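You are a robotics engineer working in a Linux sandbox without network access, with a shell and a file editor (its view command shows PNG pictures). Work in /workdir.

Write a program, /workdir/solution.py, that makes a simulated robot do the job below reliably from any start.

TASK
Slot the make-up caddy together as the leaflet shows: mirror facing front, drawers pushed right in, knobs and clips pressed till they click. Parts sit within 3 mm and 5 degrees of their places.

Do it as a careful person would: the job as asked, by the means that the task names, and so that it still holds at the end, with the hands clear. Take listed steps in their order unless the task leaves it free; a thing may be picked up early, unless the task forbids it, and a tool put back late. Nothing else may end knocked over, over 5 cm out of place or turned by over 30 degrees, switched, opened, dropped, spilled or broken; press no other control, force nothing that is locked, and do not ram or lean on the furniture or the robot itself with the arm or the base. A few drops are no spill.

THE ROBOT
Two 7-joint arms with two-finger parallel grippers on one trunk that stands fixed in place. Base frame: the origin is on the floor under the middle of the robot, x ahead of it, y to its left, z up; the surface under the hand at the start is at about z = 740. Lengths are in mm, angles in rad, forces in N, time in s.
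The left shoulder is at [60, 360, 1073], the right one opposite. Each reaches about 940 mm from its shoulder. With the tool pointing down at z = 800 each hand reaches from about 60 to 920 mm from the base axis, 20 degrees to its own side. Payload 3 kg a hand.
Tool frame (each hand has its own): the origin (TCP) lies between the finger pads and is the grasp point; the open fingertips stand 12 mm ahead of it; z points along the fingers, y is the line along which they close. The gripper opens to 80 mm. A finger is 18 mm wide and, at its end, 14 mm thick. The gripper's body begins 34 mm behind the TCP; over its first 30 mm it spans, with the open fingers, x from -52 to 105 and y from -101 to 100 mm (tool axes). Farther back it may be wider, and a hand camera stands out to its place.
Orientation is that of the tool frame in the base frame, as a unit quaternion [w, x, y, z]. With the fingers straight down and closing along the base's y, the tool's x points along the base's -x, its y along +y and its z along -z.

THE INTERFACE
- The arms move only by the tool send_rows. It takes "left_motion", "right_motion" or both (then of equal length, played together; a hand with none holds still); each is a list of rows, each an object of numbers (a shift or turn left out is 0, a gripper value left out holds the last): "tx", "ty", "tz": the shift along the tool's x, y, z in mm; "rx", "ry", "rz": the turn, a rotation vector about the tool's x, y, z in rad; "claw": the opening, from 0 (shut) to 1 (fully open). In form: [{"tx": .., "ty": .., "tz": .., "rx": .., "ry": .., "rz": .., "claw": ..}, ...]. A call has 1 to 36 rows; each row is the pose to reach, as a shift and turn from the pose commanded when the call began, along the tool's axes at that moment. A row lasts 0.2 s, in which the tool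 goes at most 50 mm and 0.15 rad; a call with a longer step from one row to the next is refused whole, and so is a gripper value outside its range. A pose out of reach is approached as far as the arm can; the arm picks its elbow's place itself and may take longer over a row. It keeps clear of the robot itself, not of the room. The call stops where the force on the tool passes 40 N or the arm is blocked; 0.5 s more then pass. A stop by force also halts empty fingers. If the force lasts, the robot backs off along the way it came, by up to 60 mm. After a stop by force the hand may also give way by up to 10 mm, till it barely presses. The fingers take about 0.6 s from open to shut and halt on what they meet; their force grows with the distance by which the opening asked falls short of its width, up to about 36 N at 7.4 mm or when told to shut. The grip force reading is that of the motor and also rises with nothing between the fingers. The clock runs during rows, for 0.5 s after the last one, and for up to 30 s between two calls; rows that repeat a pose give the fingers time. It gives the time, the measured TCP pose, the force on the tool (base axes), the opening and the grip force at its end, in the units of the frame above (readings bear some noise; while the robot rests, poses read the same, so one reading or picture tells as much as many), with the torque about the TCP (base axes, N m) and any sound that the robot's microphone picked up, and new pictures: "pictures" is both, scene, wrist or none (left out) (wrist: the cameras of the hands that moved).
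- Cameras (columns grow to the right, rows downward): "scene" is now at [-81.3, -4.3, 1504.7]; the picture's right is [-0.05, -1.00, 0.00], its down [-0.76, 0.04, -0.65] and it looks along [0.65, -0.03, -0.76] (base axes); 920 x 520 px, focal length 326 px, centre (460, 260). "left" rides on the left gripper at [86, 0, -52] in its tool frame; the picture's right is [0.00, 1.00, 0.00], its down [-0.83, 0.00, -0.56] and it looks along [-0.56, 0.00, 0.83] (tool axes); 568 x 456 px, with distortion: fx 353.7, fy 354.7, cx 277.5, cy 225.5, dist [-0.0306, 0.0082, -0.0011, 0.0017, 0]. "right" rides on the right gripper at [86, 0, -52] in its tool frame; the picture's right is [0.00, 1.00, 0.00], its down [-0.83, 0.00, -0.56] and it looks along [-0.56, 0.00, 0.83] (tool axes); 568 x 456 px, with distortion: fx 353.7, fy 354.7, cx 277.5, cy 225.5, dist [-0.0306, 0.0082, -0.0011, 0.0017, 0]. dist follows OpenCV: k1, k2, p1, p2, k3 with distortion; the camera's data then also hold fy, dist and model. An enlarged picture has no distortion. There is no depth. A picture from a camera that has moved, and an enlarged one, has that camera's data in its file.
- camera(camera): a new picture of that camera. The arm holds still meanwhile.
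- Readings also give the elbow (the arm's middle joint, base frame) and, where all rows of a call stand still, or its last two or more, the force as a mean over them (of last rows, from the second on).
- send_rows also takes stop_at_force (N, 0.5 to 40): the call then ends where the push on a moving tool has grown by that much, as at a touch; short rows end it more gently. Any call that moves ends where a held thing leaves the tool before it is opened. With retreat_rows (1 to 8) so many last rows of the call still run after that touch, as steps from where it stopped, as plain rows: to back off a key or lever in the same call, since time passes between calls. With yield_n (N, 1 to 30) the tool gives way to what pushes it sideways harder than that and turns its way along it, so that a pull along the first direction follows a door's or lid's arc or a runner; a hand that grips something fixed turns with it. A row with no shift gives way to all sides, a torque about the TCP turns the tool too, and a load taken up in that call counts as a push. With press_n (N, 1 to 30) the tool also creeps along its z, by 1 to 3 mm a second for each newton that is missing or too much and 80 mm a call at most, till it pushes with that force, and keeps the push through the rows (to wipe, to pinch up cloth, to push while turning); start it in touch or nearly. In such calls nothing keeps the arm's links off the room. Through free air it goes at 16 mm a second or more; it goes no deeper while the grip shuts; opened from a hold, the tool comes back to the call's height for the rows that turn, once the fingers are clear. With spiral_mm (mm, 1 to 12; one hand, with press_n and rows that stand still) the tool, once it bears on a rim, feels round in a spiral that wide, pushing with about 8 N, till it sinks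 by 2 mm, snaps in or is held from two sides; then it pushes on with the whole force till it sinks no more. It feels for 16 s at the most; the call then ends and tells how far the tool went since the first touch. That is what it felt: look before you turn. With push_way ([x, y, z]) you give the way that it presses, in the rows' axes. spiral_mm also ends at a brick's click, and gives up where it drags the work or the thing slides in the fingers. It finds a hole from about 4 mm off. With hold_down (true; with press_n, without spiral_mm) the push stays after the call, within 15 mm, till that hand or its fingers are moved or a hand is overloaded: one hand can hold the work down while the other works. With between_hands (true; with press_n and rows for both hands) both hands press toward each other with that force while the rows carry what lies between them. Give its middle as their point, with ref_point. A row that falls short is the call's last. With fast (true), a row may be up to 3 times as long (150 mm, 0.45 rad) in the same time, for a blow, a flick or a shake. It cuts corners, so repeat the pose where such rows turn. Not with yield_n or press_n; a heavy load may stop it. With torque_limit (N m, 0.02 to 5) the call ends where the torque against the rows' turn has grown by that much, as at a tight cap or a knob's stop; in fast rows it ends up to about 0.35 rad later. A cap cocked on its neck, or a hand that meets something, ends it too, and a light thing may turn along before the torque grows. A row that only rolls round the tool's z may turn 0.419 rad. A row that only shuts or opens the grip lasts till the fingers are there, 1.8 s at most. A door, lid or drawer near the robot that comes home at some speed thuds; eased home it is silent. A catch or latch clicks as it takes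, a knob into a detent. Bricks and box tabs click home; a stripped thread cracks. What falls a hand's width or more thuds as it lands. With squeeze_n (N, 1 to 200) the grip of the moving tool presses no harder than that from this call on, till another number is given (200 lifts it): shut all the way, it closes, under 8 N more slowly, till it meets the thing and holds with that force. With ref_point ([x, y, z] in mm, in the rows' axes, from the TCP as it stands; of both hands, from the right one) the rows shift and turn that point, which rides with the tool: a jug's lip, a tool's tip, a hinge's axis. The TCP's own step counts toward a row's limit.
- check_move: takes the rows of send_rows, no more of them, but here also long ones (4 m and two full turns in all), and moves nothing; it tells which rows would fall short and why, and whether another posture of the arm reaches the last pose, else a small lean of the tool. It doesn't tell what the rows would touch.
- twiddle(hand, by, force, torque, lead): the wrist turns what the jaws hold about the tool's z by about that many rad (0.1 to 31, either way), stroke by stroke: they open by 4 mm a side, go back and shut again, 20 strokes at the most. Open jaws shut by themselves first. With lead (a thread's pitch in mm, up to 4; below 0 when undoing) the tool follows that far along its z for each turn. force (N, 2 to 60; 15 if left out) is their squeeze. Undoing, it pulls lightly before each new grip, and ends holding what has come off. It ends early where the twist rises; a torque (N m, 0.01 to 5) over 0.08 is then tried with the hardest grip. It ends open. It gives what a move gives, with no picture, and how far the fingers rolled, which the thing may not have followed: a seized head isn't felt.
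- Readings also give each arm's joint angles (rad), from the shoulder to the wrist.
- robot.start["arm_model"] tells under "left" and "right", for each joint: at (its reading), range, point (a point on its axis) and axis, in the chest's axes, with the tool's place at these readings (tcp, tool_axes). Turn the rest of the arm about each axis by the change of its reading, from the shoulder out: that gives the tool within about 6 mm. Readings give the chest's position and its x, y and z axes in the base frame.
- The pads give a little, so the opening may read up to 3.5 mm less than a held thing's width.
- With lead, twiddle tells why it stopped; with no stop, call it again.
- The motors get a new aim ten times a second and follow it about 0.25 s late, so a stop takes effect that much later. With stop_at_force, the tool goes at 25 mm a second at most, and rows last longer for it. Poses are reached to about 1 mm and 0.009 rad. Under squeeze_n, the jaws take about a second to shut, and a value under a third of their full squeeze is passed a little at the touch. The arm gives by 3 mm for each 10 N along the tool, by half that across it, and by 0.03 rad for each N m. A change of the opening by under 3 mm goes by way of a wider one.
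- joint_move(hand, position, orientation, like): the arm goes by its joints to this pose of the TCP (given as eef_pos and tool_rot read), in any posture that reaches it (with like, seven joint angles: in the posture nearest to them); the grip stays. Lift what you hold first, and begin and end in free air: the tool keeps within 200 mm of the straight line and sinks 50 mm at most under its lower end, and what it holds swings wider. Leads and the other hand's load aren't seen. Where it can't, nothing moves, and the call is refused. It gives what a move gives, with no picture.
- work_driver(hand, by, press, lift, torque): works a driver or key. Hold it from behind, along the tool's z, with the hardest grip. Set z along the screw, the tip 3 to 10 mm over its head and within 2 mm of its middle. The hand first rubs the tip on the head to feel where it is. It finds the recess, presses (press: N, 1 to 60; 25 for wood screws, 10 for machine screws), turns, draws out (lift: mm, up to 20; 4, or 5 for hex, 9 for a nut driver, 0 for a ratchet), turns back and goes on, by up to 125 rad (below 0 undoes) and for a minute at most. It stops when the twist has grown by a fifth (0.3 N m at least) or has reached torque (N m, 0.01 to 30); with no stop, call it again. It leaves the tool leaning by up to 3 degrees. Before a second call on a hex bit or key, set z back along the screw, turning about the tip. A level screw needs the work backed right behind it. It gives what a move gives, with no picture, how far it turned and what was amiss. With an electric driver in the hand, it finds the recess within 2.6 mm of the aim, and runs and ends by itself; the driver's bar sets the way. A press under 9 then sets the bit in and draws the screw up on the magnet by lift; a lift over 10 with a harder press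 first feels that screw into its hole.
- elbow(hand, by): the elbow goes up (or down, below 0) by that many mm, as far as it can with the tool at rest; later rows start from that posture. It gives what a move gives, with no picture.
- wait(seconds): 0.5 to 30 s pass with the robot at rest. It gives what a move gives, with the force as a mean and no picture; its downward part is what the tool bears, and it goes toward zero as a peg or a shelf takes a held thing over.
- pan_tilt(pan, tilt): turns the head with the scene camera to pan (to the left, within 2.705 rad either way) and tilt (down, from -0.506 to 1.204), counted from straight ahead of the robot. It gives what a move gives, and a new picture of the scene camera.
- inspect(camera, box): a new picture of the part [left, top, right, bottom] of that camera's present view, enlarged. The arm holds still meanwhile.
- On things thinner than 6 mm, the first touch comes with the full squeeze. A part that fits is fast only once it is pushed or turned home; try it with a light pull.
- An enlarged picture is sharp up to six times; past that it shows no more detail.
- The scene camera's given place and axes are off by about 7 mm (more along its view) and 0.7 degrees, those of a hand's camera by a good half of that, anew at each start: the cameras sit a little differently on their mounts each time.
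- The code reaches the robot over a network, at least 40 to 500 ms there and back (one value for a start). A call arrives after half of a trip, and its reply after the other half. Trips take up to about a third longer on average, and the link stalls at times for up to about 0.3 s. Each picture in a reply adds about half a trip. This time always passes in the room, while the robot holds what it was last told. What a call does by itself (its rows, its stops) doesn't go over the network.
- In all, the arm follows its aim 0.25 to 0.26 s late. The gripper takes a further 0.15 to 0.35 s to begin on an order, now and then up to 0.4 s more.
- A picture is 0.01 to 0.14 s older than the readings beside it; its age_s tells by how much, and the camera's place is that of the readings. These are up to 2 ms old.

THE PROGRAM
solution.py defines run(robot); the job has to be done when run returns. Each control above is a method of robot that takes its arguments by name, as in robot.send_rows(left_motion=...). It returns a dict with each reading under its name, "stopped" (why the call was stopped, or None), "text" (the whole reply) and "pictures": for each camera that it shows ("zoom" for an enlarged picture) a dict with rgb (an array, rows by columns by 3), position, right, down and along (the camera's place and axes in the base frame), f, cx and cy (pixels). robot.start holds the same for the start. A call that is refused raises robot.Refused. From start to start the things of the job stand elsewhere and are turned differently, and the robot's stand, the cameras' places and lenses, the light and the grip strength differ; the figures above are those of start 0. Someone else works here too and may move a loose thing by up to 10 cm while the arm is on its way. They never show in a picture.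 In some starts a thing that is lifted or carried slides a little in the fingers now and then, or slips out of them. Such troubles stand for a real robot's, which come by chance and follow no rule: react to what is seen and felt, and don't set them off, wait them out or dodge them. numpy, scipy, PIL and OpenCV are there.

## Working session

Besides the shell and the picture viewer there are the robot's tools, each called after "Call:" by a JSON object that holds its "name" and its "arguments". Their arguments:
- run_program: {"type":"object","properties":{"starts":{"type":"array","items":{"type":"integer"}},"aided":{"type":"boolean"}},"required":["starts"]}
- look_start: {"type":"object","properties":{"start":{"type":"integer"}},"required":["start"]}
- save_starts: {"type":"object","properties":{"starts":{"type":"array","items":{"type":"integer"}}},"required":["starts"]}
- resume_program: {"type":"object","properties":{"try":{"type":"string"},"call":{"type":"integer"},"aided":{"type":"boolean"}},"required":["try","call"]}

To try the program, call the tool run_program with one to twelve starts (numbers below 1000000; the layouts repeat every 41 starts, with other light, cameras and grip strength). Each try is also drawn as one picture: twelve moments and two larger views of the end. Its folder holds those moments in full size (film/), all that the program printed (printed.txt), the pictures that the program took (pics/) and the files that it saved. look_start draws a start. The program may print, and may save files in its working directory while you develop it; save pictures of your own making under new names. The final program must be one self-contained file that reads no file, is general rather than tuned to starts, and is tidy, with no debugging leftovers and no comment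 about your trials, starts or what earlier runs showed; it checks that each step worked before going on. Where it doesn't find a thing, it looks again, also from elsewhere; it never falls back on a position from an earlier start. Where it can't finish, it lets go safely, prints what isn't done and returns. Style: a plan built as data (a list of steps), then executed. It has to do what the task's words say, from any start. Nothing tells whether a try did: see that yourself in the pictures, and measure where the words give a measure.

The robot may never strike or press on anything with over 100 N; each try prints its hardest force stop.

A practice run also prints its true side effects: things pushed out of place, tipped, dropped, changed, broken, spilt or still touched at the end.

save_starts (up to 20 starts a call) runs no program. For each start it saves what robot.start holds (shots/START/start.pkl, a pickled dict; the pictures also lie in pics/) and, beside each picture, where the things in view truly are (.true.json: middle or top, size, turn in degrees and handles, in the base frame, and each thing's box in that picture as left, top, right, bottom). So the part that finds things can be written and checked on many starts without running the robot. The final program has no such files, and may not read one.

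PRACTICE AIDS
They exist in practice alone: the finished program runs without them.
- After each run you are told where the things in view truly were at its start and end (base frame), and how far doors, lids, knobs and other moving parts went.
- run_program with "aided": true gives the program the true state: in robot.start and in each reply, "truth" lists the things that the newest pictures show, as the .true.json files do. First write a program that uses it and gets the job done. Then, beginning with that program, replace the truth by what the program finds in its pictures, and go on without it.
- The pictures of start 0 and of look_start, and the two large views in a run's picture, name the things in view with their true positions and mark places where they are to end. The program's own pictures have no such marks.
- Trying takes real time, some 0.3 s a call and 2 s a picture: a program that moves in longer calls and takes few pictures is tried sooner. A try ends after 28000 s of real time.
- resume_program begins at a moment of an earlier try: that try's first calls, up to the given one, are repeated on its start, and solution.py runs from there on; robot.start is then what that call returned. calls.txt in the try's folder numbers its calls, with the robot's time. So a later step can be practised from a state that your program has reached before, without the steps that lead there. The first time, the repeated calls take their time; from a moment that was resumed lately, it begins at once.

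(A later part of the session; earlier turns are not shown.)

```bash
cd /workdir; cat src/30_vision.py src/40_arms.py
```

```text
# ---------------------------------------------------------------------- seeing

# log(red / green) and log(blue / green) of each material
TINTS = {'white': (.04, .03), 'table': (.13, -.32), 'pink': (.40, .06), 'purple': (.16, .34),
         'teal': (-.55, -.10), 'brown': (.40, -.52), 'brass': (.22, -.75)}
DIRECTIONS = 8
VIEW_PLAY = (.25, .25, .25, .04, .04, .04)


class View:
    """An undistorted picture with its camera's pose (x right, y down, z ahead)."""

    def __init__(self, picture, pose, screens=(), cast=(0, 0)):
        self.pose, self.screens = pose, screens
        self.focal, self.centre = picture['f'], np.array([picture['cx'], picture['cy']])
        self.rgb = picture['rgb']
        self.image = cv2.GaussianBlur(self.rgb.astype(np.float32), (0, 0), .9)
        self.size = np.array(self.image.shape[1::-1])
        logs = np.log(self.image + 2)
        self.tint = logs[..., [0, 2]] - logs[..., [1]] - np.float32(cast)
        self.material = np.argmin([((self.tint - np.float32(t)) ** 2).sum(-1) for t in TINTS.values()], 0)
        self.edge_maps = {}

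    def project(self, points):
        """Pixels and depths of points in the room."""
        local = place(inv(self.pose), points)
        depth = np.maximum(local[..., 2], 1.)
        return local[..., :2] / depth[..., None] * self.focal + self.centre, depth

    def holds(self, pixels, border=4):
        return ((pixels >= border) & (pixels < self.size - border)).all(-1)

    def look_up(self, image, pixels, *layer):
        cell = np.clip(pixels + .5, 0, self.size - 1).astype(int)
        return image[(*layer, cell[..., 1], cell[..., 0])]

    def on_level(self, pixels, z):
        """Where the rays through the pixels meet the level z."""
        flat = (np.asarray(pixels, float) - self.centre) / self.focal
        rays = np.concatenate([flat, np.ones_like(flat[..., :1])], -1) @ self.pose[:3, :3].T
        return self.pose[:3, 3] + rays * (z - self.pose[2, 3]) / np.minimum(rays[..., 2:], -1e-3)

    def mask(self, colour):
        return (self.material == list(TINTS).index(colour)) & (self.image.max(-1) > 22)

    def edge_map(self, colour):
        """For each direction, how many pixels it is to the next such edge beside that colour."""
        if colour not in self.edge_maps:
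            logs = np.log(self.image + 25)
            dx, dy = (np.int16(cv2.Sobel(logs, cv2.CV_32F, *d) * 250) for d in ((1, 0), (0, 1)))
            edges = (cv2.Canny(dx, dy, 22, 45, L2gradient=True) > 0) & (
                cv2.dilate(np.uint8(self.mask(colour)), np.ones((7, 7))) > 0)
            dx, dy = np.float32(dx), np.float32(dy)
            across = np.arctan2(2 * (dx * dy).sum(-1), (dx * dx - dy * dy).sum(-1)) / (2 * np.pi) * DIRECTIONS
            off = [abs((across - k + DIRECTIONS / 2) % DIRECTIONS - DIRECTIONS / 2) for k in range(DIRECTIONS)]
            self.edge_maps[colour] = np.stack([
                cv2.distanceTransform(np.uint8(~(edges & (o < 1))), cv2.DIST_L2, 3) for o in off])
        return self.edge_maps[colour]

    def across(self, points, directions):
        """Pixels, depths, and the normals in the picture, of edge samples."""
        pixels, depth = self.project(points)
        along = unit(self.project(points + directions * .1)[0] - pixels)
        return pixels, depth, along[:, ::-1] * [-1, 1]

    def nearest_edge(self, pixels, normals, reach):
        """How far along its normal each pixel's likeliest edge is, and how clear it is (0 to 1)."""
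        steps = np.arange(-np.ceil(reach) - 1.5, np.ceil(reach) + 1.6, .5)
        profile = 0
        for aside in (-1.5, 0, 1.5):
            at = np.float32((pixels + aside * normals[:, ::-1] * [1, -1])[:, None] + steps[:, None] * normals[:, None])
            profile = profile + cv2.remap(self.image, at, None, cv2.INTER_CUBIC, borderMode=cv2.BORDER_REPLICATE) / 3
        slope = np.linalg.norm(profile[:, 2:] - profile[:, :-2], axis=2)
        slope /= .02 * profile.mean((1, 2))[:, None] + 1.2
        before, here, after, steps = slope[:, :-2], slope[:, 1:-1], slope[:, 2:], steps[2:-2]
        clear = here ** 2 / (here ** 2 + 1) * ((here >= before) & (here >= after) & (here > .5))
        best = (np.arange(len(pixels)), (clear * here ** .25 * np.exp(-(steps / reach) ** 2)).argmax(1))
        bend = np.minimum(before[best] - 2 * here[best] + after[best], -1e-6)
        return steps[best[1]] + .25 * np.clip((before[best] - after[best]) / bend, -2, 2), clear[best]

    def unhidden(self, points, scene):
        seen = self.holds(self.project(points)[0])
        return seen & ~hidden_from(self.pose[:3, 3], points, [*scene, *self.screens], seen)

    def edges_of(self, bodies, scene):
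        """Places and directions of the bodies' edges that the picture should show."""
        found = []
        for body in bodies:
            table, pose = body.shape.edges, body.pose
            sight = unit(place(inv(pose), self.pose[:3, 3]) - table[:, :3])
            least, most = np.sort([(table[:, k:k + 3] * sight).sum(1) for k in (6, 9)], 0)
            shown = np.where(table[:, 12] > 0, most > .18, (most > 0) & (least <= 0))
            shown &= ((least > 0) | (table[:, 13] == 0)) & (abs((table[:, 3:6] * sight).sum(1)) < .95)
            found.append(np.c_[place(pose, table[shown, :3]), table[shown, 3:6] @ pose[:3, :3].T])
        found = np.vstack(found)
        found = found[self.unhidden(found[:, :3], scene)]
        return found[:, :3], found[:, 3:]

    def skin_of(self, bodies, scene):
        """Points on the bodies that the picture should show, and the number of each one's material."""
        points = [body.points for body in bodies]
        kinds = np.repeat([list(TINTS).index(body.shape.colour) for body in bodies], [len(p) for p in points])
        seen = self.unhidden(np.vstack(points), scene)
        return np.vstack(points)[seen], kinds[seen]


def hidden_from(eye, points, bodies, asked=True):
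    hidden = np.zeros(len(points), bool)
    for body in bodies:
        rest, back = np.flatnonzero(asked & ~hidden), inv(body.pose)
        if len(rest):
            hidden[rest] = body.shape.hides(place(back, points[rest]), place(back, eye))
    return hidden


class Guess:
    """Bodies that move as one with the first, and how far off (mm, degrees) they may be along an anchor's axes."""

    def __init__(self, bodies, spread, anchor=None):
        self.bodies, self.spread = bodies, np.array(spread, float)
        self.anchor = frame(*bodies[0].middle) if anchor is None else anchor
        self.first = [body.pose for body in bodies]
        self.step, self.support, self.seen = np.zeros(6), 0., 0

    def motion(self, step):
        return self.anchor @ twist(step) @ inv(self.anchor)

    def settle_at(self, step):
        self.step = step
        for body, pose in zip(self.bodies, self.first):
            body.pose = self.motion(step) @ pose


def search(guess, views, scene, tries=600, rounds=6):
    """Moves a guess to where edges and colours match best within its spread, and returns that match."""
    clues = []
    for view in views:
        points, directions = (thinned(part, 220) for part in view.edges_of(guess.bodies, scene))
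        if len(points) > 5:
            normals = view.across(points, directions)[2]
            kinds = np.round(np.arctan2(normals[:, 1], normals[:, 0]) / np.pi * DIRECTIONS).astype(int) % DIRECTIONS
            skin, materials = (thinned(part, 80) for part in view.skin_of(guess.bodies, scene))
            maps = [view.edge_map(colour) for colour in {body.shape.colour for body in guess.bodies}]
            clues.append((view, points, kinds, np.bincount(kinds)[kinds] ** -.5, np.min(maps, 0), skin, materials))
    if not clues:
        return 0.

    def match(steps, tolerance):
        motions, total = guess.motion(steps) @ inv(guess.motion(guess.step)), 0
        for view, points, kinds, weights, edge_map, skin, materials in clues:
            pixels, depth = view.project(place(motions, points))
            off = view.look_up(edge_map, pixels, kinds) / np.maximum(tolerance * view.focal / depth, 1.2)
            total = total + np.where(view.holds(pixels), 1 / (1 + off ** 2), .3) @ weights / weights.sum()
            if len(skin):
                total += .4 * (view.look_up(view.material, view.project(place(motions, skin))[0]) == materials).mean(1)
        return total / len(clues) - .004 * ((steps / guess.spread) ** 2).sum(1)

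    dice = np.random.default_rng(0)
    best, spread = guess.step[None], guess.spread
    tolerance = max(.35 * spread[:3].max(), .6)
    for _ in range(rounds):
        steps = np.vstack([best, best[dice.integers(len(best), size=tries)] + dice.normal(size=(tries, 6)) * spread])
        scores = match(steps, tolerance)
        best = steps[np.argsort(-scores)[:tries // 30]]
        spread, tolerance = spread * .55, max(tolerance * .6, .4)
    guess.settle_at(best[0])
    return scores.max()


def refine(guesses, views, scene):
    """Fits the guesses to the edges in all views at once; each view may be a little off as well."""
    spreads = np.array([guess.spread for guess in guesses] + [VIEW_PLAY] * len(views))
    state = np.array([guess.step for guess in guesses] + [np.zeros(6)] * len(views))
    first = [view.pose for view in views]

    def pull(gradient, points, pose):
        turn = np.cross(points - pose[:3, 3], gradient) * np.radians(1)
        return np.c_[gradient @ pose[:3, :3], turn @ pose[:3, :3]]

    for reach in (4, 3, 2, 1.5):
        rows = []
        for (v, view), (g, guess) in itertools.product(enumerate(views), enumerate(guesses)):
            points, directions = view.edges_of(guess.bodies, scene)
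            if not len(points):
                continue
            pixels, depth, normals = view.across(points, directions)
            offset, clear = view.nearest_edge(pixels, normals, reach)
            slant = ((pixels - view.centre) * normals).sum(1)
            gradient = np.c_[normals * view.focal, -slant] @ view.pose[:3, :3].T / depth[:, None]
            jacobian = np.zeros((len(points), *state.shape))
            jacobian[:, g] = pull(gradient, points, guess.anchor @ frame(*guess.step[:3]))
            jacobian[:, len(guesses) + v] = -pull(gradient, points, view.pose)
            noise = np.hypot(.4, .15 * view.focal / depth)
            rows.append((jacobian.reshape(len(points), -1) / noise[:, None], offset / noise, clear,
                         np.full(len(points), g)))
        if not rows:
            break
        jacobian, offset, clear, owner = (np.concatenate(part) for part in zip(*rows))
        change, prior = np.zeros(state.size), spreads.ravel() ** -2.
        for slack in (reach, reach / 2, 1, 1):
            weight = .5 * clear / (1 + ((offset - jacobian @ change) / max(slack, 1)) ** 2)
            change = np.linalg.solve((jacobian.T * weight) @ jacobian + np.diag(prior),
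                                     jacobian.T @ (weight * offset) - prior * state.ravel())
        state += change.reshape(state.shape)
        agrees = (clear > .3) & (abs(offset - jacobian @ change) < 2)
        for g, guess in enumerate(guesses):
            guess.settle_at(state[g])
            guess.seen = int((owner == g).sum())
            guess.support = agrees[owner == g].sum() / max(guess.seen, 8)
        for view, pose, step in zip(views, first, state[len(guesses):]):
            view.pose = pose @ twist(step)
    for view, pose in zip(views, first):
        view.pose = pose


def fit(guesses, views, scene):
    for guess in guesses:
        search(guess, views, scene)
    refine(guesses, views, scene)
    return min(guess.support for guess in guesses)


def match_template(view, bodies, poses, allowed=None, most=240):
    """How well the picture's colours suit the bodies, with the first of them at each of the poses."""
    back = inv(bodies[0].pose)
    points = thinned(np.vstack([place(back, body.points) for body in bodies]), most)
    kinds = thinned(np.concatenate([[list(TINTS).index(b.shape.colour)] * len(b.points) for b in bodies]), most)
    material = view.material if allowed is None else np.where(allowed, view.material, -1)
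    scores = []
    for some in np.array_split(poses, len(poses) // 2000 + 1):
        pixels = view.project(place(some, points))[0]
        scores.append(((view.look_up(material, pixels) == kinds) & view.holds(pixels, 0)).mean(1))
    return np.concatenate(scores)


def colour_match(view, body, allowed, scene):
    """How much of the body shows its colour, times how much of that colour round it the body explains."""
    skin = view.skin_of([body], scene)[0]
    around = view.project(padded(body.points, 4))[0]
    pixels = thinned(np.argwhere(allowed)[:, ::-1], 20000)
    hull = cv2.fillConvexPoly(np.zeros(allowed.shape, np.uint8), cv2.convexHull(np.int32(around)), 1)
    pixels = thinned(pixels[view.look_up(hull, pixels) > 0], 400)
    if len(skin) < 10 or not len(pixels):
        return 0.
    explained = hidden_from(view.pose[:3, 3], view.on_level(pixels, body.points[:, 2].min() - 1), [body])
    return min(view.look_up(allowed, view.project(skin)[0]).mean() + .15, 1) * min(explained.mean() + .15, 1)


def find(group, view, others, level, inside):
    """Looks for the group's first body, at rest, among those pixels of its colour that the others don't explain.
    level is the table's; inside tells where to look at all. Returns how sure it is and the body's pose."""
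    body, eye, before = group[0], view.pose[:3, 3], group[0].local
    shape = body.shape
    pixels = np.argwhere(view.mask(shape.colour)[::2, ::2])[:, ::-1] * 2
    alike = [other for other in others if other.shape.colour == shape.colour]
    pixels = pixels[~hidden_from(eye, view.on_level(pixels, level), alike + list(view.screens))]
    seeds = []
    for rest, turns in shape.rests:
        middle = place(rest, shape.middle)
        spots = view.on_level(pixels, level + middle[2])
        free = inside(spots)
        free &= ~hidden_from(eye, spots, others, free)
        allowed = np.zeros(view.material.shape, np.uint8)
        allowed[pixels[free, 1], pixels[free, 0]] = 1
        allowed = cv2.morphologyEx(cv2.dilate(allowed, np.ones((3, 3))), cv2.MORPH_OPEN, np.ones((4, 4)))
        closed = np.argwhere(cv2.morphologyEx(allowed, cv2.MORPH_CLOSE, np.ones((41, 41))))
        if len(closed) < 20:
            continue
        spots = view.on_level(closed[np.random.default_rng(0).integers(len(closed), size=700), ::-1], level + middle[2])
        shifts = twist(np.c_[spots - [0, 0, middle[2]], np.zeros_like(spots)])
        poses = np.concatenate([shifts @ frame(rz=turn) @ frame(*-middle[:2]) @ rest for turn in range(0, turns, 12)])
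        body.pose = poses[0]
        scores = match_template(view, [body], poses, allowed > 0, 80)
        for _ in range(8):
            seed = poses[scores.argmax()]
            if scores.max() > .4:
                seeds.append((seed, allowed > 0))
            apart = untwist(inv(seed) @ poses)
            scores[(np.linalg.norm(apart[:, :3], axis=1) < shape.size / 4) & (np.linalg.norm(apart[:, 3:], axis=1) < 30)] = 0
    best = 0., None
    for seed, allowed in seeds:
        body.pose = seed
        doubt = min(shape.size / 10, 6)
        guess = Guess(group, (doubt, doubt, .6, .5, .5, 5))
        search(guess, [view], others + group, tries=240, rounds=5)
        refine([guess], [view], others + group)
        quality = guess.support * colour_match(view, body, allowed, others)
        best = max(best, (quality, body.pose), key=lambda result: result[0])
    body.local = before
    return best


# ---------------------------------------------------------------------- arms and hands

ALONG_X = frame(rx=90, rz=90)       # lays an outline into the y-z plane; its z is then the tool's x
PALM_SOLIDS = [
    Prism([(-101, -40), (-101, -100), (101, -100), (101, -40), (93, -34), (-93, -34)], -21, 21, pose=ALONG_X),
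    block(-25, 25, -101, 101, -100, -48), block(-31, 31, -60, 60, -108, -66), block(-52, -25, -17, 17, -80, -42),
    Prism([(25, -102), (40, -102), (85, -78), (85, -62), (25, -88)], -14, 14, pose=UPRIGHT),
    Prism(rounded(-46, 46, -46, 46, 40), -160, -108), block(-25, 25, 40, 88, -145, -108)]
CAMERA_BOX = block(76, 113, -22, 22, -84, -45)
FINGER_SOLIDS = [
    Prism([(-9, -6), (9, -6), (9, 9), (6, 12), (-6, 12), (-9, 9)], -14.5, 0, pose=UPRIGHT),
    Prism([(1, -3), (1, -34), (26, -34), (26, -28), (14.5, -3)], -10.5, 10.5, pose=ALONG_X)]
PALM = Shape(None, PALM_SOLIDS, step=0)
PALM_WITH_CAMERA = Shape(None, PALM_SOLIDS + [CAMERA_BOX], step=6)
FINGER = Shape(None, FINGER_SOLIDS, step=3)
FULL_OPENING = 80.


def finger_poses(opening):
    return frame(y=opening / 2), frame(y=-opening / 2, rz=180)


class Arm:
    """The kinematics of one arm; all methods work on several postures at once."""
    STRETCHED = .467        # the elbow's angle at full reach

    def __init__(self, model, chest):
        self.at, (self.low, self.high) = np.array(model['at']), np.array(model['range']).T
        self.low[3] = self.STRETCHED - .05
        self.points, self.axes = place(chest, model['point']), unit(model['axis']) @ chest[:3, :3].T
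        self.tool = chest @ aim(model['tcp'], model['tool_axes'][2], model['tool_axes'][1])

    def forward(self, joints):
        """Tool poses, and each joint's point and axis."""
        pose = np.broadcast_to(np.eye(4), (len(joints), 4, 4))
        points, axes = [], []
        for point, axis, angle in zip(self.points, self.axes, (joints - self.at).T):
            points.append(pose[:, :3, :3] @ point + pose[:, :3, 3])
            axes.append(pose[:, :3, :3] @ axis)
            turn = twist(np.c_[np.zeros((len(joints), 3)), np.degrees(angle)[:, None] * axis])
            turn[:, :3, 3] = point - turn[:, :3, :3] @ point
            pose = pose @ turn
        return pose @ self.tool, np.stack(points, 1), np.stack(axes, 1)

    def approach(self, joints, poses, rounds, margins, wish=0.):
        """Changes the postures as little as it takes to reach the poses. Returns them, and how awkward each is
        (infinite if its pose is out of reach). wish draws the swivel of the elbow back to the middle."""
        give = np.ones_like(joints)
        for _ in range(rounds):
            tool, points, axes = self.forward(joints)
            turn = Rotation.from_matrix(poses[:, :3, :3] @ np.swapaxes(tool[:, :3, :3], 1, 2)).as_rotvec()
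            miss = np.c_[(poses - tool)[:, :3, 3] / 300, turn]
            if not wish and abs(miss).max() < 3e-4:
                break
            jacobian = np.concatenate([np.cross(axes, tool[:, None, :3, 3] - points) / 300, axes], 2)
            yielding = jacobian * give[..., None]
            inverse = yielding @ inv(np.swapaxes(jacobian, 1, 2) @ yielding + 5e-4 * np.eye(6))
            change = -wish * joints * [0, 0, .6, 0, .1, 0, 0]
            change += (inverse @ (miss - (change[:, None] @ jacobian)[:, 0])[..., None])[..., 0]
            wanted = joints + change / np.maximum(abs(change).max(1, keepdims=True) / .4, 1)
            joints = np.clip(wanted, self.low + margins, self.high - margins)
            give = np.where(wanted == joints, np.minimum(give * 2, 1), .02)
        room = np.minimum(joints - self.low, self.high - joints).min(1)
        awkward = (.3 / np.maximum(room, .05) + joints[:, 2] ** 2 + np.maximum(abs(joints[:, 4]) - 1.2, 0)
                   + np.exp(-(joints[:, 5] / .25) ** 2))
        return joints, np.where((np.linalg.norm(miss, axis=1) < 2e-3) & (abs(joints[:, 2]) < 1), awkward, np.inf)

    def solve(self, poses):
        """Elbow-up postures for the tool poses, and how awkward each is."""
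        poses = np.reshape(poses, (-1, 4, 4))
        ahead = poses[:, :3, 3] - 200 * poses[:, :3, 2] - self.points[0]
        joints = np.tile([0, .1, 0, 2., 0, 1., 0], (len(poses), 1))
        joints[:, 0] = np.arctan2(ahead[:, 1], ahead[:, 0])
        left = inv(self.forward(joints)[0]) @ poses
        joints[:, 6] = np.arctan2(left[:, 1, 0] - left[:, 0, 1], left[:, 0, 0] + left[:, 1, 1])
        joints = self.approach(joints, poses, 22, np.r_[[.1] * 6, -99], wish=1)[0]
        middle = (self.low[6] + self.high[6]) / 2
        joints[:, 6] = (joints[:, 6] - middle + np.pi) % (2 * np.pi) - np.pi + middle
        return self.approach(joints, poses, 14, np.r_[[.1] * 6, .18])

    def follow(self, paths, joints=None):
        """The postures, and how awkward each is, along paths of tool poses; joints are those to begin with."""
        joints, awkward = self.solve(paths[:, 0]) if joints is None else (joints, np.zeros(len(joints)))
        stages = [(joints, awkward)]
        for poses in np.swapaxes(paths, 0, 1)[1:]:
            stages.append(self.approach(stages[-1][0], poses, 12, .07))
        return tuple(np.stack(results, 1) for results in zip(*stages))

    def balls(self, joints):
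        """Centres and radii of balls that cover the links."""
        tool, points, axes = self.forward(joints)
        shoulder, elbow, wrist = points[:, 1], points[:, 3], points[:, 5]
        balls = [(shoulder + f * (elbow - shoulder), r) for f, r in ((.4, 95), (.7, 100), (1, 135))]
        balls += [(elbow + f * (wrist - elbow), r) for f, r in ((.25, 85), (.45, 85), (.65, 105), (.82, 115))]
        balls += [(wrist + s * axes[:, 5], 62) for s in (-68, 0, 68)]
        balls += [(tool[:, :3, 3] - back * tool[:, :3, 2], 56) for back in (170, 210, 245)]
        return np.stack([centre for centre, _ in balls], 1), np.array([radius for _, radius in balls])


def read_pose(position, quaternion):
    pose = frame(*position)
    pose[:3, :3] = Rotation.from_quat(np.roll(quaternion, -1)).as_matrix()
    return pose


class Hand:
    """One hand: its latest readings and its plain moves."""

    def __init__(self, name, robot):
        self.name, self.robot, self.other, self.load, self.busy = name, robot, None, None, False
        start = robot.start
        chest = aim(start['chest position'], start['chest axes'][2], start['chest axes'][1])
        self.arm = Arm(start['arm_model'][name], chest)
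        self.side = np.sign(self.arm.points[0, 1])
        self.read(start)
        self.aimed = self.pose      # the pose that it was last told to take
        self.camera = Camera(name, robot, start['pictures'][name], self.pose)

    def read(self, reply):
        key = self.name + '_'
        self.pose = read_pose(reply[key + 'eef_pos'], reply[key + 'tool_rot'])
        self.joints, self.force = np.array(reply[key + 'joint angles']), np.array(reply[key + 'wrist_force'])
        self.opening = reply[key + 'grip_width']

    def call(self, control, **arguments):
        """Uses a control of the robot, and tells whether it ran to its end."""
        try:
            self.reply = getattr(self.robot, control)(**arguments)
        except self.robot.Refused as refusal:
            raise Trouble(f'{control} was refused: {refusal}')
        for hand in (self, self.other):
            hand.read(self.reply)
        if self.reply['stopped']:
            self.aimed = self.pose
        return not self.reply['stopped']

    def rows(self, rows, **options):
        return self.call('send_rows', **{self.name + '_motion': rows}, **options)

    def line(self, *poses, pace=20., **options):
        """Takes the tool through the poses on straight lines, at most pace mm a row."""
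        path = [self.aimed]
        for pose in poses:
            path.extend(between(path[-1], pose, pace, min(pace / 3 + .5, 6)))
        for first in range(0, len(path) - 1, 35):
            steps = untwist(inv(path[first]) @ np.array(path[first + 1:first + 36])) * np.repeat([1, np.pi / 180], 3)
            rows = [dict(zip(('tx', 'ty', 'tz', 'rx', 'ry', 'rz'), step)) for step in steps.tolist()]
            if not self.rows(rows + rows[-1:], **options):
                return False
            self.aimed = path[first + len(rows)]
        if gap(self.aimed, self.pose)[0] > 2.5 + .4 * np.linalg.norm(self.force):
            self.aimed = self.pose
            return False
        return True

    def trim(self, goal, within=.7):
        """Takes the tool to a goal near by, and tries again while it ends too far off."""
        for _ in range(4):
            self.line(goal, pace=4)
            if np.all(np.less(gap(goal, self.pose), (within, .25))):
                break
            self.aimed = self.aimed @ twist(untwist(inv(self.aimed) @ self.pose) / 2)

    def ease(self):
        """Takes the push off whatever the hand bears on."""
        self.line(self.pose, pace=2)

    def jump(self, pose, joints):
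        """Goes to a pose by the joints."""
        quaternion = np.roll(Rotation.from_matrix(pose[:3, :3]).as_quat(), 1)
        if not self.call('joint_move', hand=self.name, position=pose[:3, 3].tolist(),
                         orientation=quaternion.tolist(), like=joints.tolist()):
            raise Trouble(f'the {self.name} arm was stopped on its way: {self.reply["stopped"]}')
        self.aimed = pose

    def spread(self, opening, **options):
        if abs(opening - self.opening) > 1 or not opening:
            self.rows([{'claw': float(np.clip(opening / FULL_OPENING, 0, 1))}], **options)

    def rest(self, seconds=.5):
        self.call('wait', seconds=seconds)

    def bodies(self, pose=None, joints=None):
        """The fingers, the links and the hand with its camera, as they are now or at that pose."""
        pose, joints = (self.pose, self.joints) if pose is None else (pose, joints)
        centres, radii = self.arm.balls(joints[None])
        return [Body(self.name, FINGER, pose @ finger) for finger in finger_poses(self.opening)] + [
            Body(self.name, Shape(None, [Balls(centres[0], radii)], step=0), np.eye(4)),
            Body(self.name, PALM_WITH_CAMERA, pose)]

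    def clearance(self, poses, joints, obstacles, within=10., opening=None):
        """How near the hand, its load and its arm come to the obstacles at each pose, up to within."""
        fingers = finger_poses(self.opening if opening is None else opening)
        skin = [PALM_WITH_CAMERA.skin, *[place(finger, FINGER.skin) for finger in fingers]]
        if self.load:
            skin.append(place(self.load.local, self.load.shape.skin))
        result = room_for(np.vstack(skin)[::5 if within > 15 else 1], poses, obstacles, within)
        centres, radii = self.arm.balls(joints)
        for body in obstacles:
            found = body.shape.nearness(place(inv(body.pose), centres.reshape(-1, 3)), within + radii.max())
            result = np.minimum(result, (found.reshape(len(poses), -1) - radii).min(1))
        return result

    @contextmanager
    def reserved(self):
        """Meanwhile the hand is not sent out of the other's way."""
        before, self.busy = self.busy, True
        try:
            yield
        finally:
            self.busy = before

    def picture(self, points):
        screens = self.bodies()[:2] + [Body(self.name, PALM, self.pose)] + self.other.bodies()
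        return self.camera.picture(self.pose, points, screens)


class Camera:
    """A camera, and its pose on whatever carries it."""

    def __init__(self, name, robot, picture, carrier):
        self.name, self.robot, self.cast = name, robot, np.zeros(2)
        self.mount = inv(carrier) @ aim(picture['position'], picture['along'], picture['down'])
        self.focal, self.centre = picture['f'], np.array([picture['cx'], picture['cy']])
        self.size = np.array(picture['rgb'].shape[1::-1])

    def picture(self, carrier, points, screens):
        """An enlarged picture of the region that holds the points."""
        local = place(inv(carrier @ self.mount), points)
        pixels = local[:, :2] / np.maximum(local[:, 2:], 10) * self.focal + self.centre
        low, high = np.clip([pixels.min(0) - 10, pixels.max(0) + 10], 0, self.size)
        extent = self.size * np.clip(((high - low) / self.size).max(), 1 / 6, 1)
        corner = np.clip((low + high - extent) / 2, 0, self.size - extent)
        reply = self.robot.inspect(camera=self.name, box=[int(round(v)) for v in (*corner, *(corner + extent))])
        return View(reply['pictures']['zoom'], carrier @ self.mount, screens, self.cast)

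    def balance(self, view, white, scene):
        """Learns the camera's colour cast from a white body."""
        tints = view.look_up(view.tint, view.project(view.skin_of([white], scene)[0])[0])
        self.cast = self.cast + np.clip(np.median(tints, 0) - TINTS['white'], -.1, .1)
```

```bash
cd /workdir; cat src/50_bench.py src/60_survey.py src/70_take.py
```

```text
# ---------------------------------------------------------------------- the bench

TABLE_LEVEL = 740.
DOWN = frame(ry=180)        # the tool pointing down and closing along y


class Bench:
    """Everything that is known about the room, and the moves and looks that need that knowledge."""

    def __init__(self, robot, jobs):
        self.robot, self.jobs = robot, {job.part: job for job in jobs}
        self.left, self.right = Hand('left', robot), Hand('right', robot)
        self.left.other, self.right.other = self.right, self.left
        self.head, self.racks = None, None
        self.things, self.surroundings = {}, []

    def __getitem__(self, name):
        return self.things[name]

    @property
    def scene(self):
        """The things whose places are known."""
        return [body for body in self.things.values() if body.known]

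    def riders(self, body):
        """The body and all that rides on it."""
        return [body] + [rider for rider in self.things.values() if rider.parent is body]

    def imagined(self, poses):
        """The bench as it would be with the named things at these poses; None takes a thing away."""
        other = copy.copy(self)
        other.things = {**self.things, **{name: Body(name, self[name].shape, pose) for name, pose in poses.items()}}
        return other

    # ------------------------------------------------------------------ moving

    def obstacles(self, hand, ignore=()):
        return [body for body in self.scene + self.surroundings if body is not hand.load and body not in ignore]

    def free_way(self, hand, goal, posture):
        """Postures from over the hand to over the goal, with a free swing of the joints from each to the next."""
        obstacles = self.obstacles(hand) + hand.other.bodies()

        def passable(poses, joints):
            (postures,), (awkward,) = hand.arm.follow(poses[None], joints[None])
            space = hand.clearance(poses, postures, obstacles, 12)
            return postures, np.isfinite(awkward) & (space > min(space[poses[:, 2, 3].argmin()], 10) - 2) & (space > -3)

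        def rise(pose, joints, level):
            if pose[2, 3] < level - 15:
                poses = np.array([pose, *between(pose, raised(pose, level - pose[2, 3]), 25)])
                postures, free = passable(poses, joints)
                for last in range(np.argmin([*free[1:], False]), 0, -1):
                    if pose is not goal or passable(poses[last::-1], postures[last])[1].all():
                        return poses[last], postures[last]
            return pose, joints

        def swings(first, last, wanted):
            joints = np.linspace(first, last, int(abs(last - first).max() / .07) + 8)
            space = hand.clearance(hand.arm.forward(joints)[0], joints, obstacles, 30)
            ramp = 2. * np.arange(len(joints)) - 1
            return np.all(space > np.clip(np.minimum(space[0] + ramp, space[-1] + ramp[::-1]), wanted - 9, wanted))

        ends = []
        for level in (0, *np.arange(160, 480, 45) + TABLE_LEVEL):
            ends.append((rise(hand.pose, hand.joints, level), rise(goal, posture, level)))
            if swings(ends[-1][0][1], ends[-1][1][1], 26):
                return ends[-1]
        detours = hand.arm.solve([frame(x, hand.side * y, TABLE_LEVEL + 380) @ DOWN
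                                  for x in (500, 350) for y in (200, 380)])[0]
        detours[:, 6] = (hand.joints[6] + posture[6]) / 2
        for detour, (first, last) in itertools.product([(), *zip(zip(hand.arm.forward(detours)[0], detours))], ends[::-2]):
            stops = first, *detour, last
            if all(swings(a[1], b[1], 13) for a, b in zip(stops, stops[1:])):
                return stops
        return None

    def travel(self, hand, goal):
        """Takes the hand to the goal through free air; an idle other hand makes way."""
        other = hand.other
        joints, awkward = hand.arm.solve(goal)
        if np.isinf(awkward[0]):
            raise Trouble(f'a place is out of the {hand.name} hand\'s reach')
        crowded = hand.clearance(goal[None], joints, other.bodies(), 70)[0] < 70
        way = None if crowded and not other.busy else self.free_way(hand, goal, joints[0])
        if not way and not other.busy:
            with hand.reserved():
                self.park(other)
            way = self.free_way(hand, goal, joints[0])
        if not way:
            raise Trouble(f'there is no free way for the {hand.name} hand')
        (top, _), *stops = way
        if top is hand.pose or hand.line(top):
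            for pose, posture in stops:
                hand.jump(pose, posture)
            if pose is goal or hand.line(goal):
                return
        raise Trouble(f'the {hand.name} hand met something on its way')

    @staticmethod
    def parking(hand):
        return frame(340, hand.side * 390, TABLE_LEVEL + 400) @ DOWN

    def park(self, hand):
        if gap(hand.pose, self.parking(hand))[0] > 20:
            self.travel(hand, self.parking(hand))

    # ------------------------------------------------------------------ looking

    def vantage(self, hand, points, headings=range(-180, 180, 20), slopes=(56, 40), distances=(270,),
                avoid=(), merit=lambda eye: 0):
        """The tool pose from which the hand's camera sees the points best, or None."""
        middle, points = points.mean(0), thinned(points, 150)
        eyes = []
        for turn, slope, distance in itertools.product(headings, slopes, distances):
            way = frame(ry=slope, rz=turn)
            eyes.append(aim(middle - distance * way[:3, 0], way[:3, 0], way[:3, 2]))
        poses = np.array(eyes) @ inv(hand.camera.mount)
        joints, awkward = hand.arm.solve(poses)
        obstacles = self.obstacles(hand) + list(avoid)
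        ranked = []
        for k in np.flatnonzero(np.isfinite(awkward)):
            shown = 1 - hidden_from(eyes[k][:3, 3], points, self.scene + list(avoid)[:4]).mean()
            effort = .04 * awkward[k] + .03 * abs(joints[k] - hand.joints).max()
            ranked.append((shown + merit(eyes[k][:3, 3]) - effort, k))
        for _, k in sorted(ranked, reverse=True):
            if hand.clearance(poses[k:k + 1], joints[k:k + 1], obstacles, 40, FULL_OPENING)[0] > 32 and (
                    not hand.other.busy or self.free_way(hand, poses[k], joints[k])):
                return poses[k]
        return None

    def look(self, hand, points, margin=15., **wishes):
        """Goes to a good vantage and returns a picture of the points, or None if there is no vantage."""
        pose = self.vantage(hand, points, **wishes)
        if pose is None:
            return None
        self.travel(hand, pose)
        if not hand.load:
            hand.spread(FULL_OPENING)
        return hand.picture(padded(points, margin))

    def head_picture(self, points):
        return self.head.picture(np.eye(4), points, self.left.bodies() + self.right.bodies())

    def work_area(self, points):
        local = place(inv(self.racks), points)[..., :2]
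        return ((local > np.array(WORK_AREA)[:, 0]) & (local < np.array(WORK_AREA)[:, 1])).all(-1)

    def views_near(self, spot, radius):
        """Pictures of the table from the head and then from the hands, beginning round the spot."""
        def patch(centre, half):
            return centre + half * np.array([(x, y, 0) for x in (-1, 0, 1) for y in (-1, 0, 1)])

        for hand in (self.left, self.right):
            if not hand.busy:
                self.park(hand)
        yield self.head_picture(patch(spot, radius))
        spots = place(self.racks, [(x, y, 0) for x in (-110, -280, -450) for y in range(-380, 420, 195)])
        for centre in [spot, *sorted(spots, key=lambda other: np.linalg.norm(other - spot))]:
            hands = [hand for hand in (self.left, self.right) if not hand.busy]
            hand = min(hands, key=lambda hand: np.linalg.norm(hand.arm.points[0] - centre))
            view = self.look(hand, patch(centre, 70), 60, slopes=(56, 70), distances=(300,))
            if view:
                yield view

    def locate(self, bodies, spot, radius=150.):
        """Finds the bodies, wherever on the table they are."""
        for body in bodies:
            body.parent = body.local = None
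        for view in self.views_near(spot, radius):
            for body in bodies:
                if body.local is None:
                    group = self.riders(body)
                    others = [thing for thing in self.scene if thing not in group]
                    quality, pose = find(group, view, others, self.racks[2, 3], self.work_area)
                    if quality > .45:
                        body.pose = pose
            if all(body.local is not None for body in bodies):
                return
        raise Trouble('not found: ' + ', '.join(body.name for body in bodies if body.local is None))


# ---------------------------------------------------------------------- getting to know the bench

LARGE_THINGS = {'base': BASE, 'lower drawer': DRAWER, 'upper drawer': DRAWER, 'cup': CUP,
                'shelf': SHELF, 'window board': WINDOW_BOARD}
SMALL_THINGS = {'left clip': CLIP, 'right clip': CLIP, 'lower knob': KNOB, 'upper knob': KNOB}


def racked(bench):
    """The racks and the parts that stand in them."""
    return [body for name, *_ in RACKS for body in bench.riders(bench[name])]


def set_racks(bench, pose):
    bench.racks = pose
    for name, _, local, _ in RACKS:
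        bench[name].pose = pose @ local
    bench.surroundings = [Body(name, Shape(None, [solid], step=0), pose) for name, solid in SURROUNDINGS]


def levelled(pose, z):
    return frame(*pose[:2, 3], z, rz=heading(pose))


def find_racks(bench):
    """Slides the racks' colours over the whole table, then fits their edges."""
    for hand in (bench.left, bench.right):
        hand.line(raised(hand.pose, max(TABLE_LEVEL + 330 - hand.pose[2, 3], 1)))
        bench.park(hand)
    for name, shape, _, parts in RACKS:
        bench.things[name] = Body(name, shape)
        bench.things.update({part: Body(part, form, pose, bench[name]) for part, form, pose in parts})
    grid = twist([(x, y, TABLE_LEVEL, 0, 0, turn) for x in range(550, 1050, 10) for y in range(-400, 300, 10)
                  for turn in (-12, -6, 0, 6, 12)])
    group = racked(bench)
    for pan in (0, -.4, .4):
        picture = bench.robot.pan_tilt(pan=pan, tilt=.85)['pictures']['scene']
        bench.head = Camera('scene', bench.robot, picture, np.eye(4))
        set_racks(bench, grid[0])
        view = View(picture, bench.head.mount)
        set_racks(bench, grid[match_template(view, group, grid @ RACKS[0][2]).argmax()])
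        view = bench.head_picture(padded(np.vstack([body.points for body in group]), 25))
        guess = Guess(group, (8, 8, 5, .5, .5, 2))
        if fit([guess], [view], group) > .45:
            seen = guess.motion(guess.step) @ bench.racks
            set_racks(bench, levelled(seen, TABLE_LEVEL))
            bench.head.mount = bench.racks @ inv(seen) @ bench.head.mount
            bench.head.balance(bench.head_picture(bench['left post wall'].points), bench['left post wall'], group)
            return
    raise Trouble('the racks with the parts were not found')


def sight_base(bench, hand):
    """The base as the hand's camera sees it from several sides: tool poses and the base in the camera's frame."""
    base, sightings = bench['base'], []
    ahead = np.degrees(np.arctan2(*(base.middle - hand.arm.points[0])[1::-1]))
    for turn, slope in ((0, 56), (-70, 45), (-35, 80), (70, 45), (35, 70), (0, 36)):
        view = bench.look(hand, base.points, headings=[ahead + turn * f for f in (1, .75, .5)],
                          slopes=(slope,), distances=(260, 320))
        if view and fit([Guess([base], (7, 7, 4, .5, .5, 1.5))], [view], bench.scene) > .55:
            if not sightings:
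                hand.camera.balance(view, base, bench.scene)
            sightings.append((hand.pose, inv(view.pose) @ base.pose))
        elif view:
            bench.locate([base], base.middle, 280)
            sightings = []
    return sightings


def calibrate(bench):
    """Finds how the cameras really sit on the hands: every view of the base must put it in the same place."""
    base, hands = bench['base'], (bench.left, bench.right)
    corners = np.array([(x, y, 0) for x in (-90, 90) for y in (-50, 50)])
    for _ in range(3):
        sightings = [sight_base(bench, hand) for hand in hands]
        start = levelled(base.pose, TABLE_LEVEL + 12)

        def misfit(steps):
            *mounts, shift = twist(steps.reshape(3, 6))
            off = [place(tool @ hand.camera.mount @ mount @ seen, corners) - place(start @ shift, corners)
                   for hand, mount, some in zip(hands, mounts, sightings) for tool, seen in some]
            return np.r_[np.ravel(off) / .4, steps / np.r_[4, 4, 5, .6, .6, .6, 4, 4, 5, .6, .6, .6, 50, 50, 3, .03, .03, 20]]

        result = least_squares(misfit, np.zeros(18))
        if min(map(len, sightings)) >= 4 and np.std(result.fun[:-18]) * .4 < .6:
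            for hand, step in zip(hands, result.x.reshape(3, 6)):
                hand.camera.mount = hand.camera.mount @ twist(step)
            base.pose = start @ twist(result.x[12:])
            return
    raise Trouble('the hand cameras could not be calibrated')


def survey(bench):
    """Finds every thing, and brings the three cameras into agreement."""
    find_racks(bench)
    bench.things.update({name: Body(name, shape) for name, shape in {**LARGE_THINGS, **SMALL_THINGS}.items()})
    bench.locate([bench['base']], place(bench.racks, (-280, 0, 0)), 300)
    calibrate(bench)
    group = racked(bench)
    views = [bench.look(hand, np.vstack([body.points for body in bench.riders(bench[name])]), distances=(330,))
             for hand, name in ((bench.right, 'back rack'), (bench.left, 'wall rack'))]
    guess = Guess(group, (10, 10, 1, .05, .05, 1))
    if not all(views) or fit([guess], views, bench.scene) < .5:
        raise Trouble('the racks were not seen from near by')
    seen = guess.motion(guess.step) @ bench.racks
    bench.head.mount = seen @ inv(bench.racks) @ bench.head.mount
    set_racks(bench, levelled(seen, bench['base'].pose[2, 3] - 12))
    bench.locate([bench[name] for name in LARGE_THINGS if name != 'base'], place(bench.racks, (-200, 0, 0)), 400)
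    bench.locate([bench[name] for name in SMALL_THINGS], place(bench.racks, (-130, 0, 0)), 170)


# ---------------------------------------------------------------------- taking a part

@dataclass
class Grasp:
    pose: np.ndarray        # of the tool, in the part's frame
    width: float
    opening: float          # of the fingers as they come and go
    cost: float
    turn: float             # about the part's z; the part is the same when turned by that
    lean: float             # how far a board tips in its rack as the fingers shut
    leeway: float = 2.      # how far off the width may be

    def seat(self, part):
        """The part's pose as this grasp takes it."""
        foot = part.shape.low[2] + 8
        return part.pose @ frame(z=foot, rx=self.lean) @ frame(z=-foot, rz=self.turn)


def grips(spots, tilts, width=5., yaw=0., back=0., spare=12., turns=(0,), leans=(0,)):
    """Grasps from above at the spots, closing along the part's y turned by yaw, tilted about that line and drawn
    back along the fingers. Earlier spots and tilts are preferred."""
    return [Grasp(backed(frame(*spot, ry=tilt, rz=yaw) @ frame(ry=180, rz=spin), back),
                  width, width + spare + 2.5 * abs(lean), .15 * (i + j) + .3 * abs(lean), turn, lean)
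            for (i, spot), (j, tilt), spin, turn, lean
            in itertools.product(enumerate(spots), enumerate(tilts), (0, 180), turns, leans)]


def touches(spots, tilts, yaw=0.):
    """Like grips, but with the shut fingers' tips on the spots."""
    return grips(spots, tilts, width=0, yaw=yaw, back=13, spare=0)


def best_grasp(bench, hand, part, grasps, later, along=()):
    """The merit of the grasp that leaves most room and suits the arm best, and that grasp.
    It has to suit the part's later poses too; along are the bodies that move along to there."""
    taking = np.array([[backed(g.seat(part) @ g.pose, d) for d in (70, 25, 0)] for g in grasps])
    using = np.array([[pose @ g.pose for pose in later] + [backed(later[-1] @ g.pose, d) for d in (30, 70)] for g in grasps])
    poses = np.concatenate([taking, using], 1)
    legs = [poses] if np.allclose(later[0], part.pose) else [taking, using]
    joints, awkward = (np.concatenate(results, 1) for results in zip(*map(hand.arm.follow, legs)))
    bounds = -np.array([g.cost for g in grasps]) - .8 * awkward.max(1)
    stages = (slice(0, 3), bench.obstacles(hand, [part])), (slice(3, None), bench.obstacles(hand, [part, *along]))
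    best = -np.inf, None
    for k in np.argsort(-bounds):
        if bounds[k] <= best[0]:
            break
        room = 5
        for stage, obstacles in stages:
            if room > .7:
                room = min(room, *hand.clearance(poses[k, stage], joints[k, stage], obstacles, 5, grasps[k].opening))
        if room > .7:
            best = max(best, (bounds[k] - (5 - room) ** 2 / 3, grasps[k]), key=lambda rated: rated[0])
    return best


def recheck(bench, part, views):
    """Fits a part that stands in a rack or on the table to new pictures, and tells whether it is still there."""
    if part.parent:
        fit([Guess(bench.riders(part.parent), (2, 2, .7, .1, .1, .3))], views, bench.scene)
        guess = Guess([part], (1, .6, .4, 1, .3, .4), part.pose)
    else:
        guess = Guess([part], (3, 3, 1, 2, 2, 3))
    return fit([guess], views, bench.scene) > .55


def grip(bench, hand, part, grasps, later, along=()):
    """Grips the part in a way that also suits its later poses."""
    for _ in range(4):
        grasp = best_grasp(bench, hand, part, grasps, later, along)[1]
        if not grasp:
            raise Trouble(f'there is no room to grip the {part.name}')
        before = part.middle
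        bench.travel(hand, backed(grasp.seat(part) @ grasp.pose, 70))
        hand.spread(max(grasp.opening, 50))
        if not recheck(bench, part, [hand.picture(padded(part.points, 15))]):
            bench.locate([part], part.middle)
            continue
        if np.linalg.norm(part.middle - before) > 6:
            continue
        goal = grasp.seat(part) @ grasp.pose
        hand.spread(grasp.opening)
        hand.line(backed(goal, 22))
        if hand.line(goal, pace=4, stop_at_force=8):
            hand.spread(0)
            if abs(hand.opening + .5 - grasp.width) < grasp.leeway:
                part.parent, part.local = hand, inv(grasp.pose)
                hand.load, hand.grasp = part, grasp
                return
            hand.spread(grasp.opening)
        hand.line(backed(goal, 60), pace=8)
    raise Trouble(f'the {part.name} could not be gripped')


def take(bench, hand, part, grasps, later):
    """Grips the part and lifts it clear."""
    holder = part.parent
    grip(bench, hand, part, grasps, later)
    up = part.pose[:3, 2] if hand.grasp.lean else np.array([0, 0, 1.])
    if not hand.line(shifted(hand.aimed, 28 * up), pace=4, stop_at_force=12):
        hand.ease()
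        let_go(hand, holder)
        raise Trouble(f'the {part.name} is stuck')


def let_go(hand, onto):
    part, hand.load = hand.load, None
    part.ride_on(onto)
    hand.spread(hand.grasp.opening)
    hand.line(backed(hand.aimed, 25), pace=5)
    hand.line(backed(hand.aimed, 45))
```

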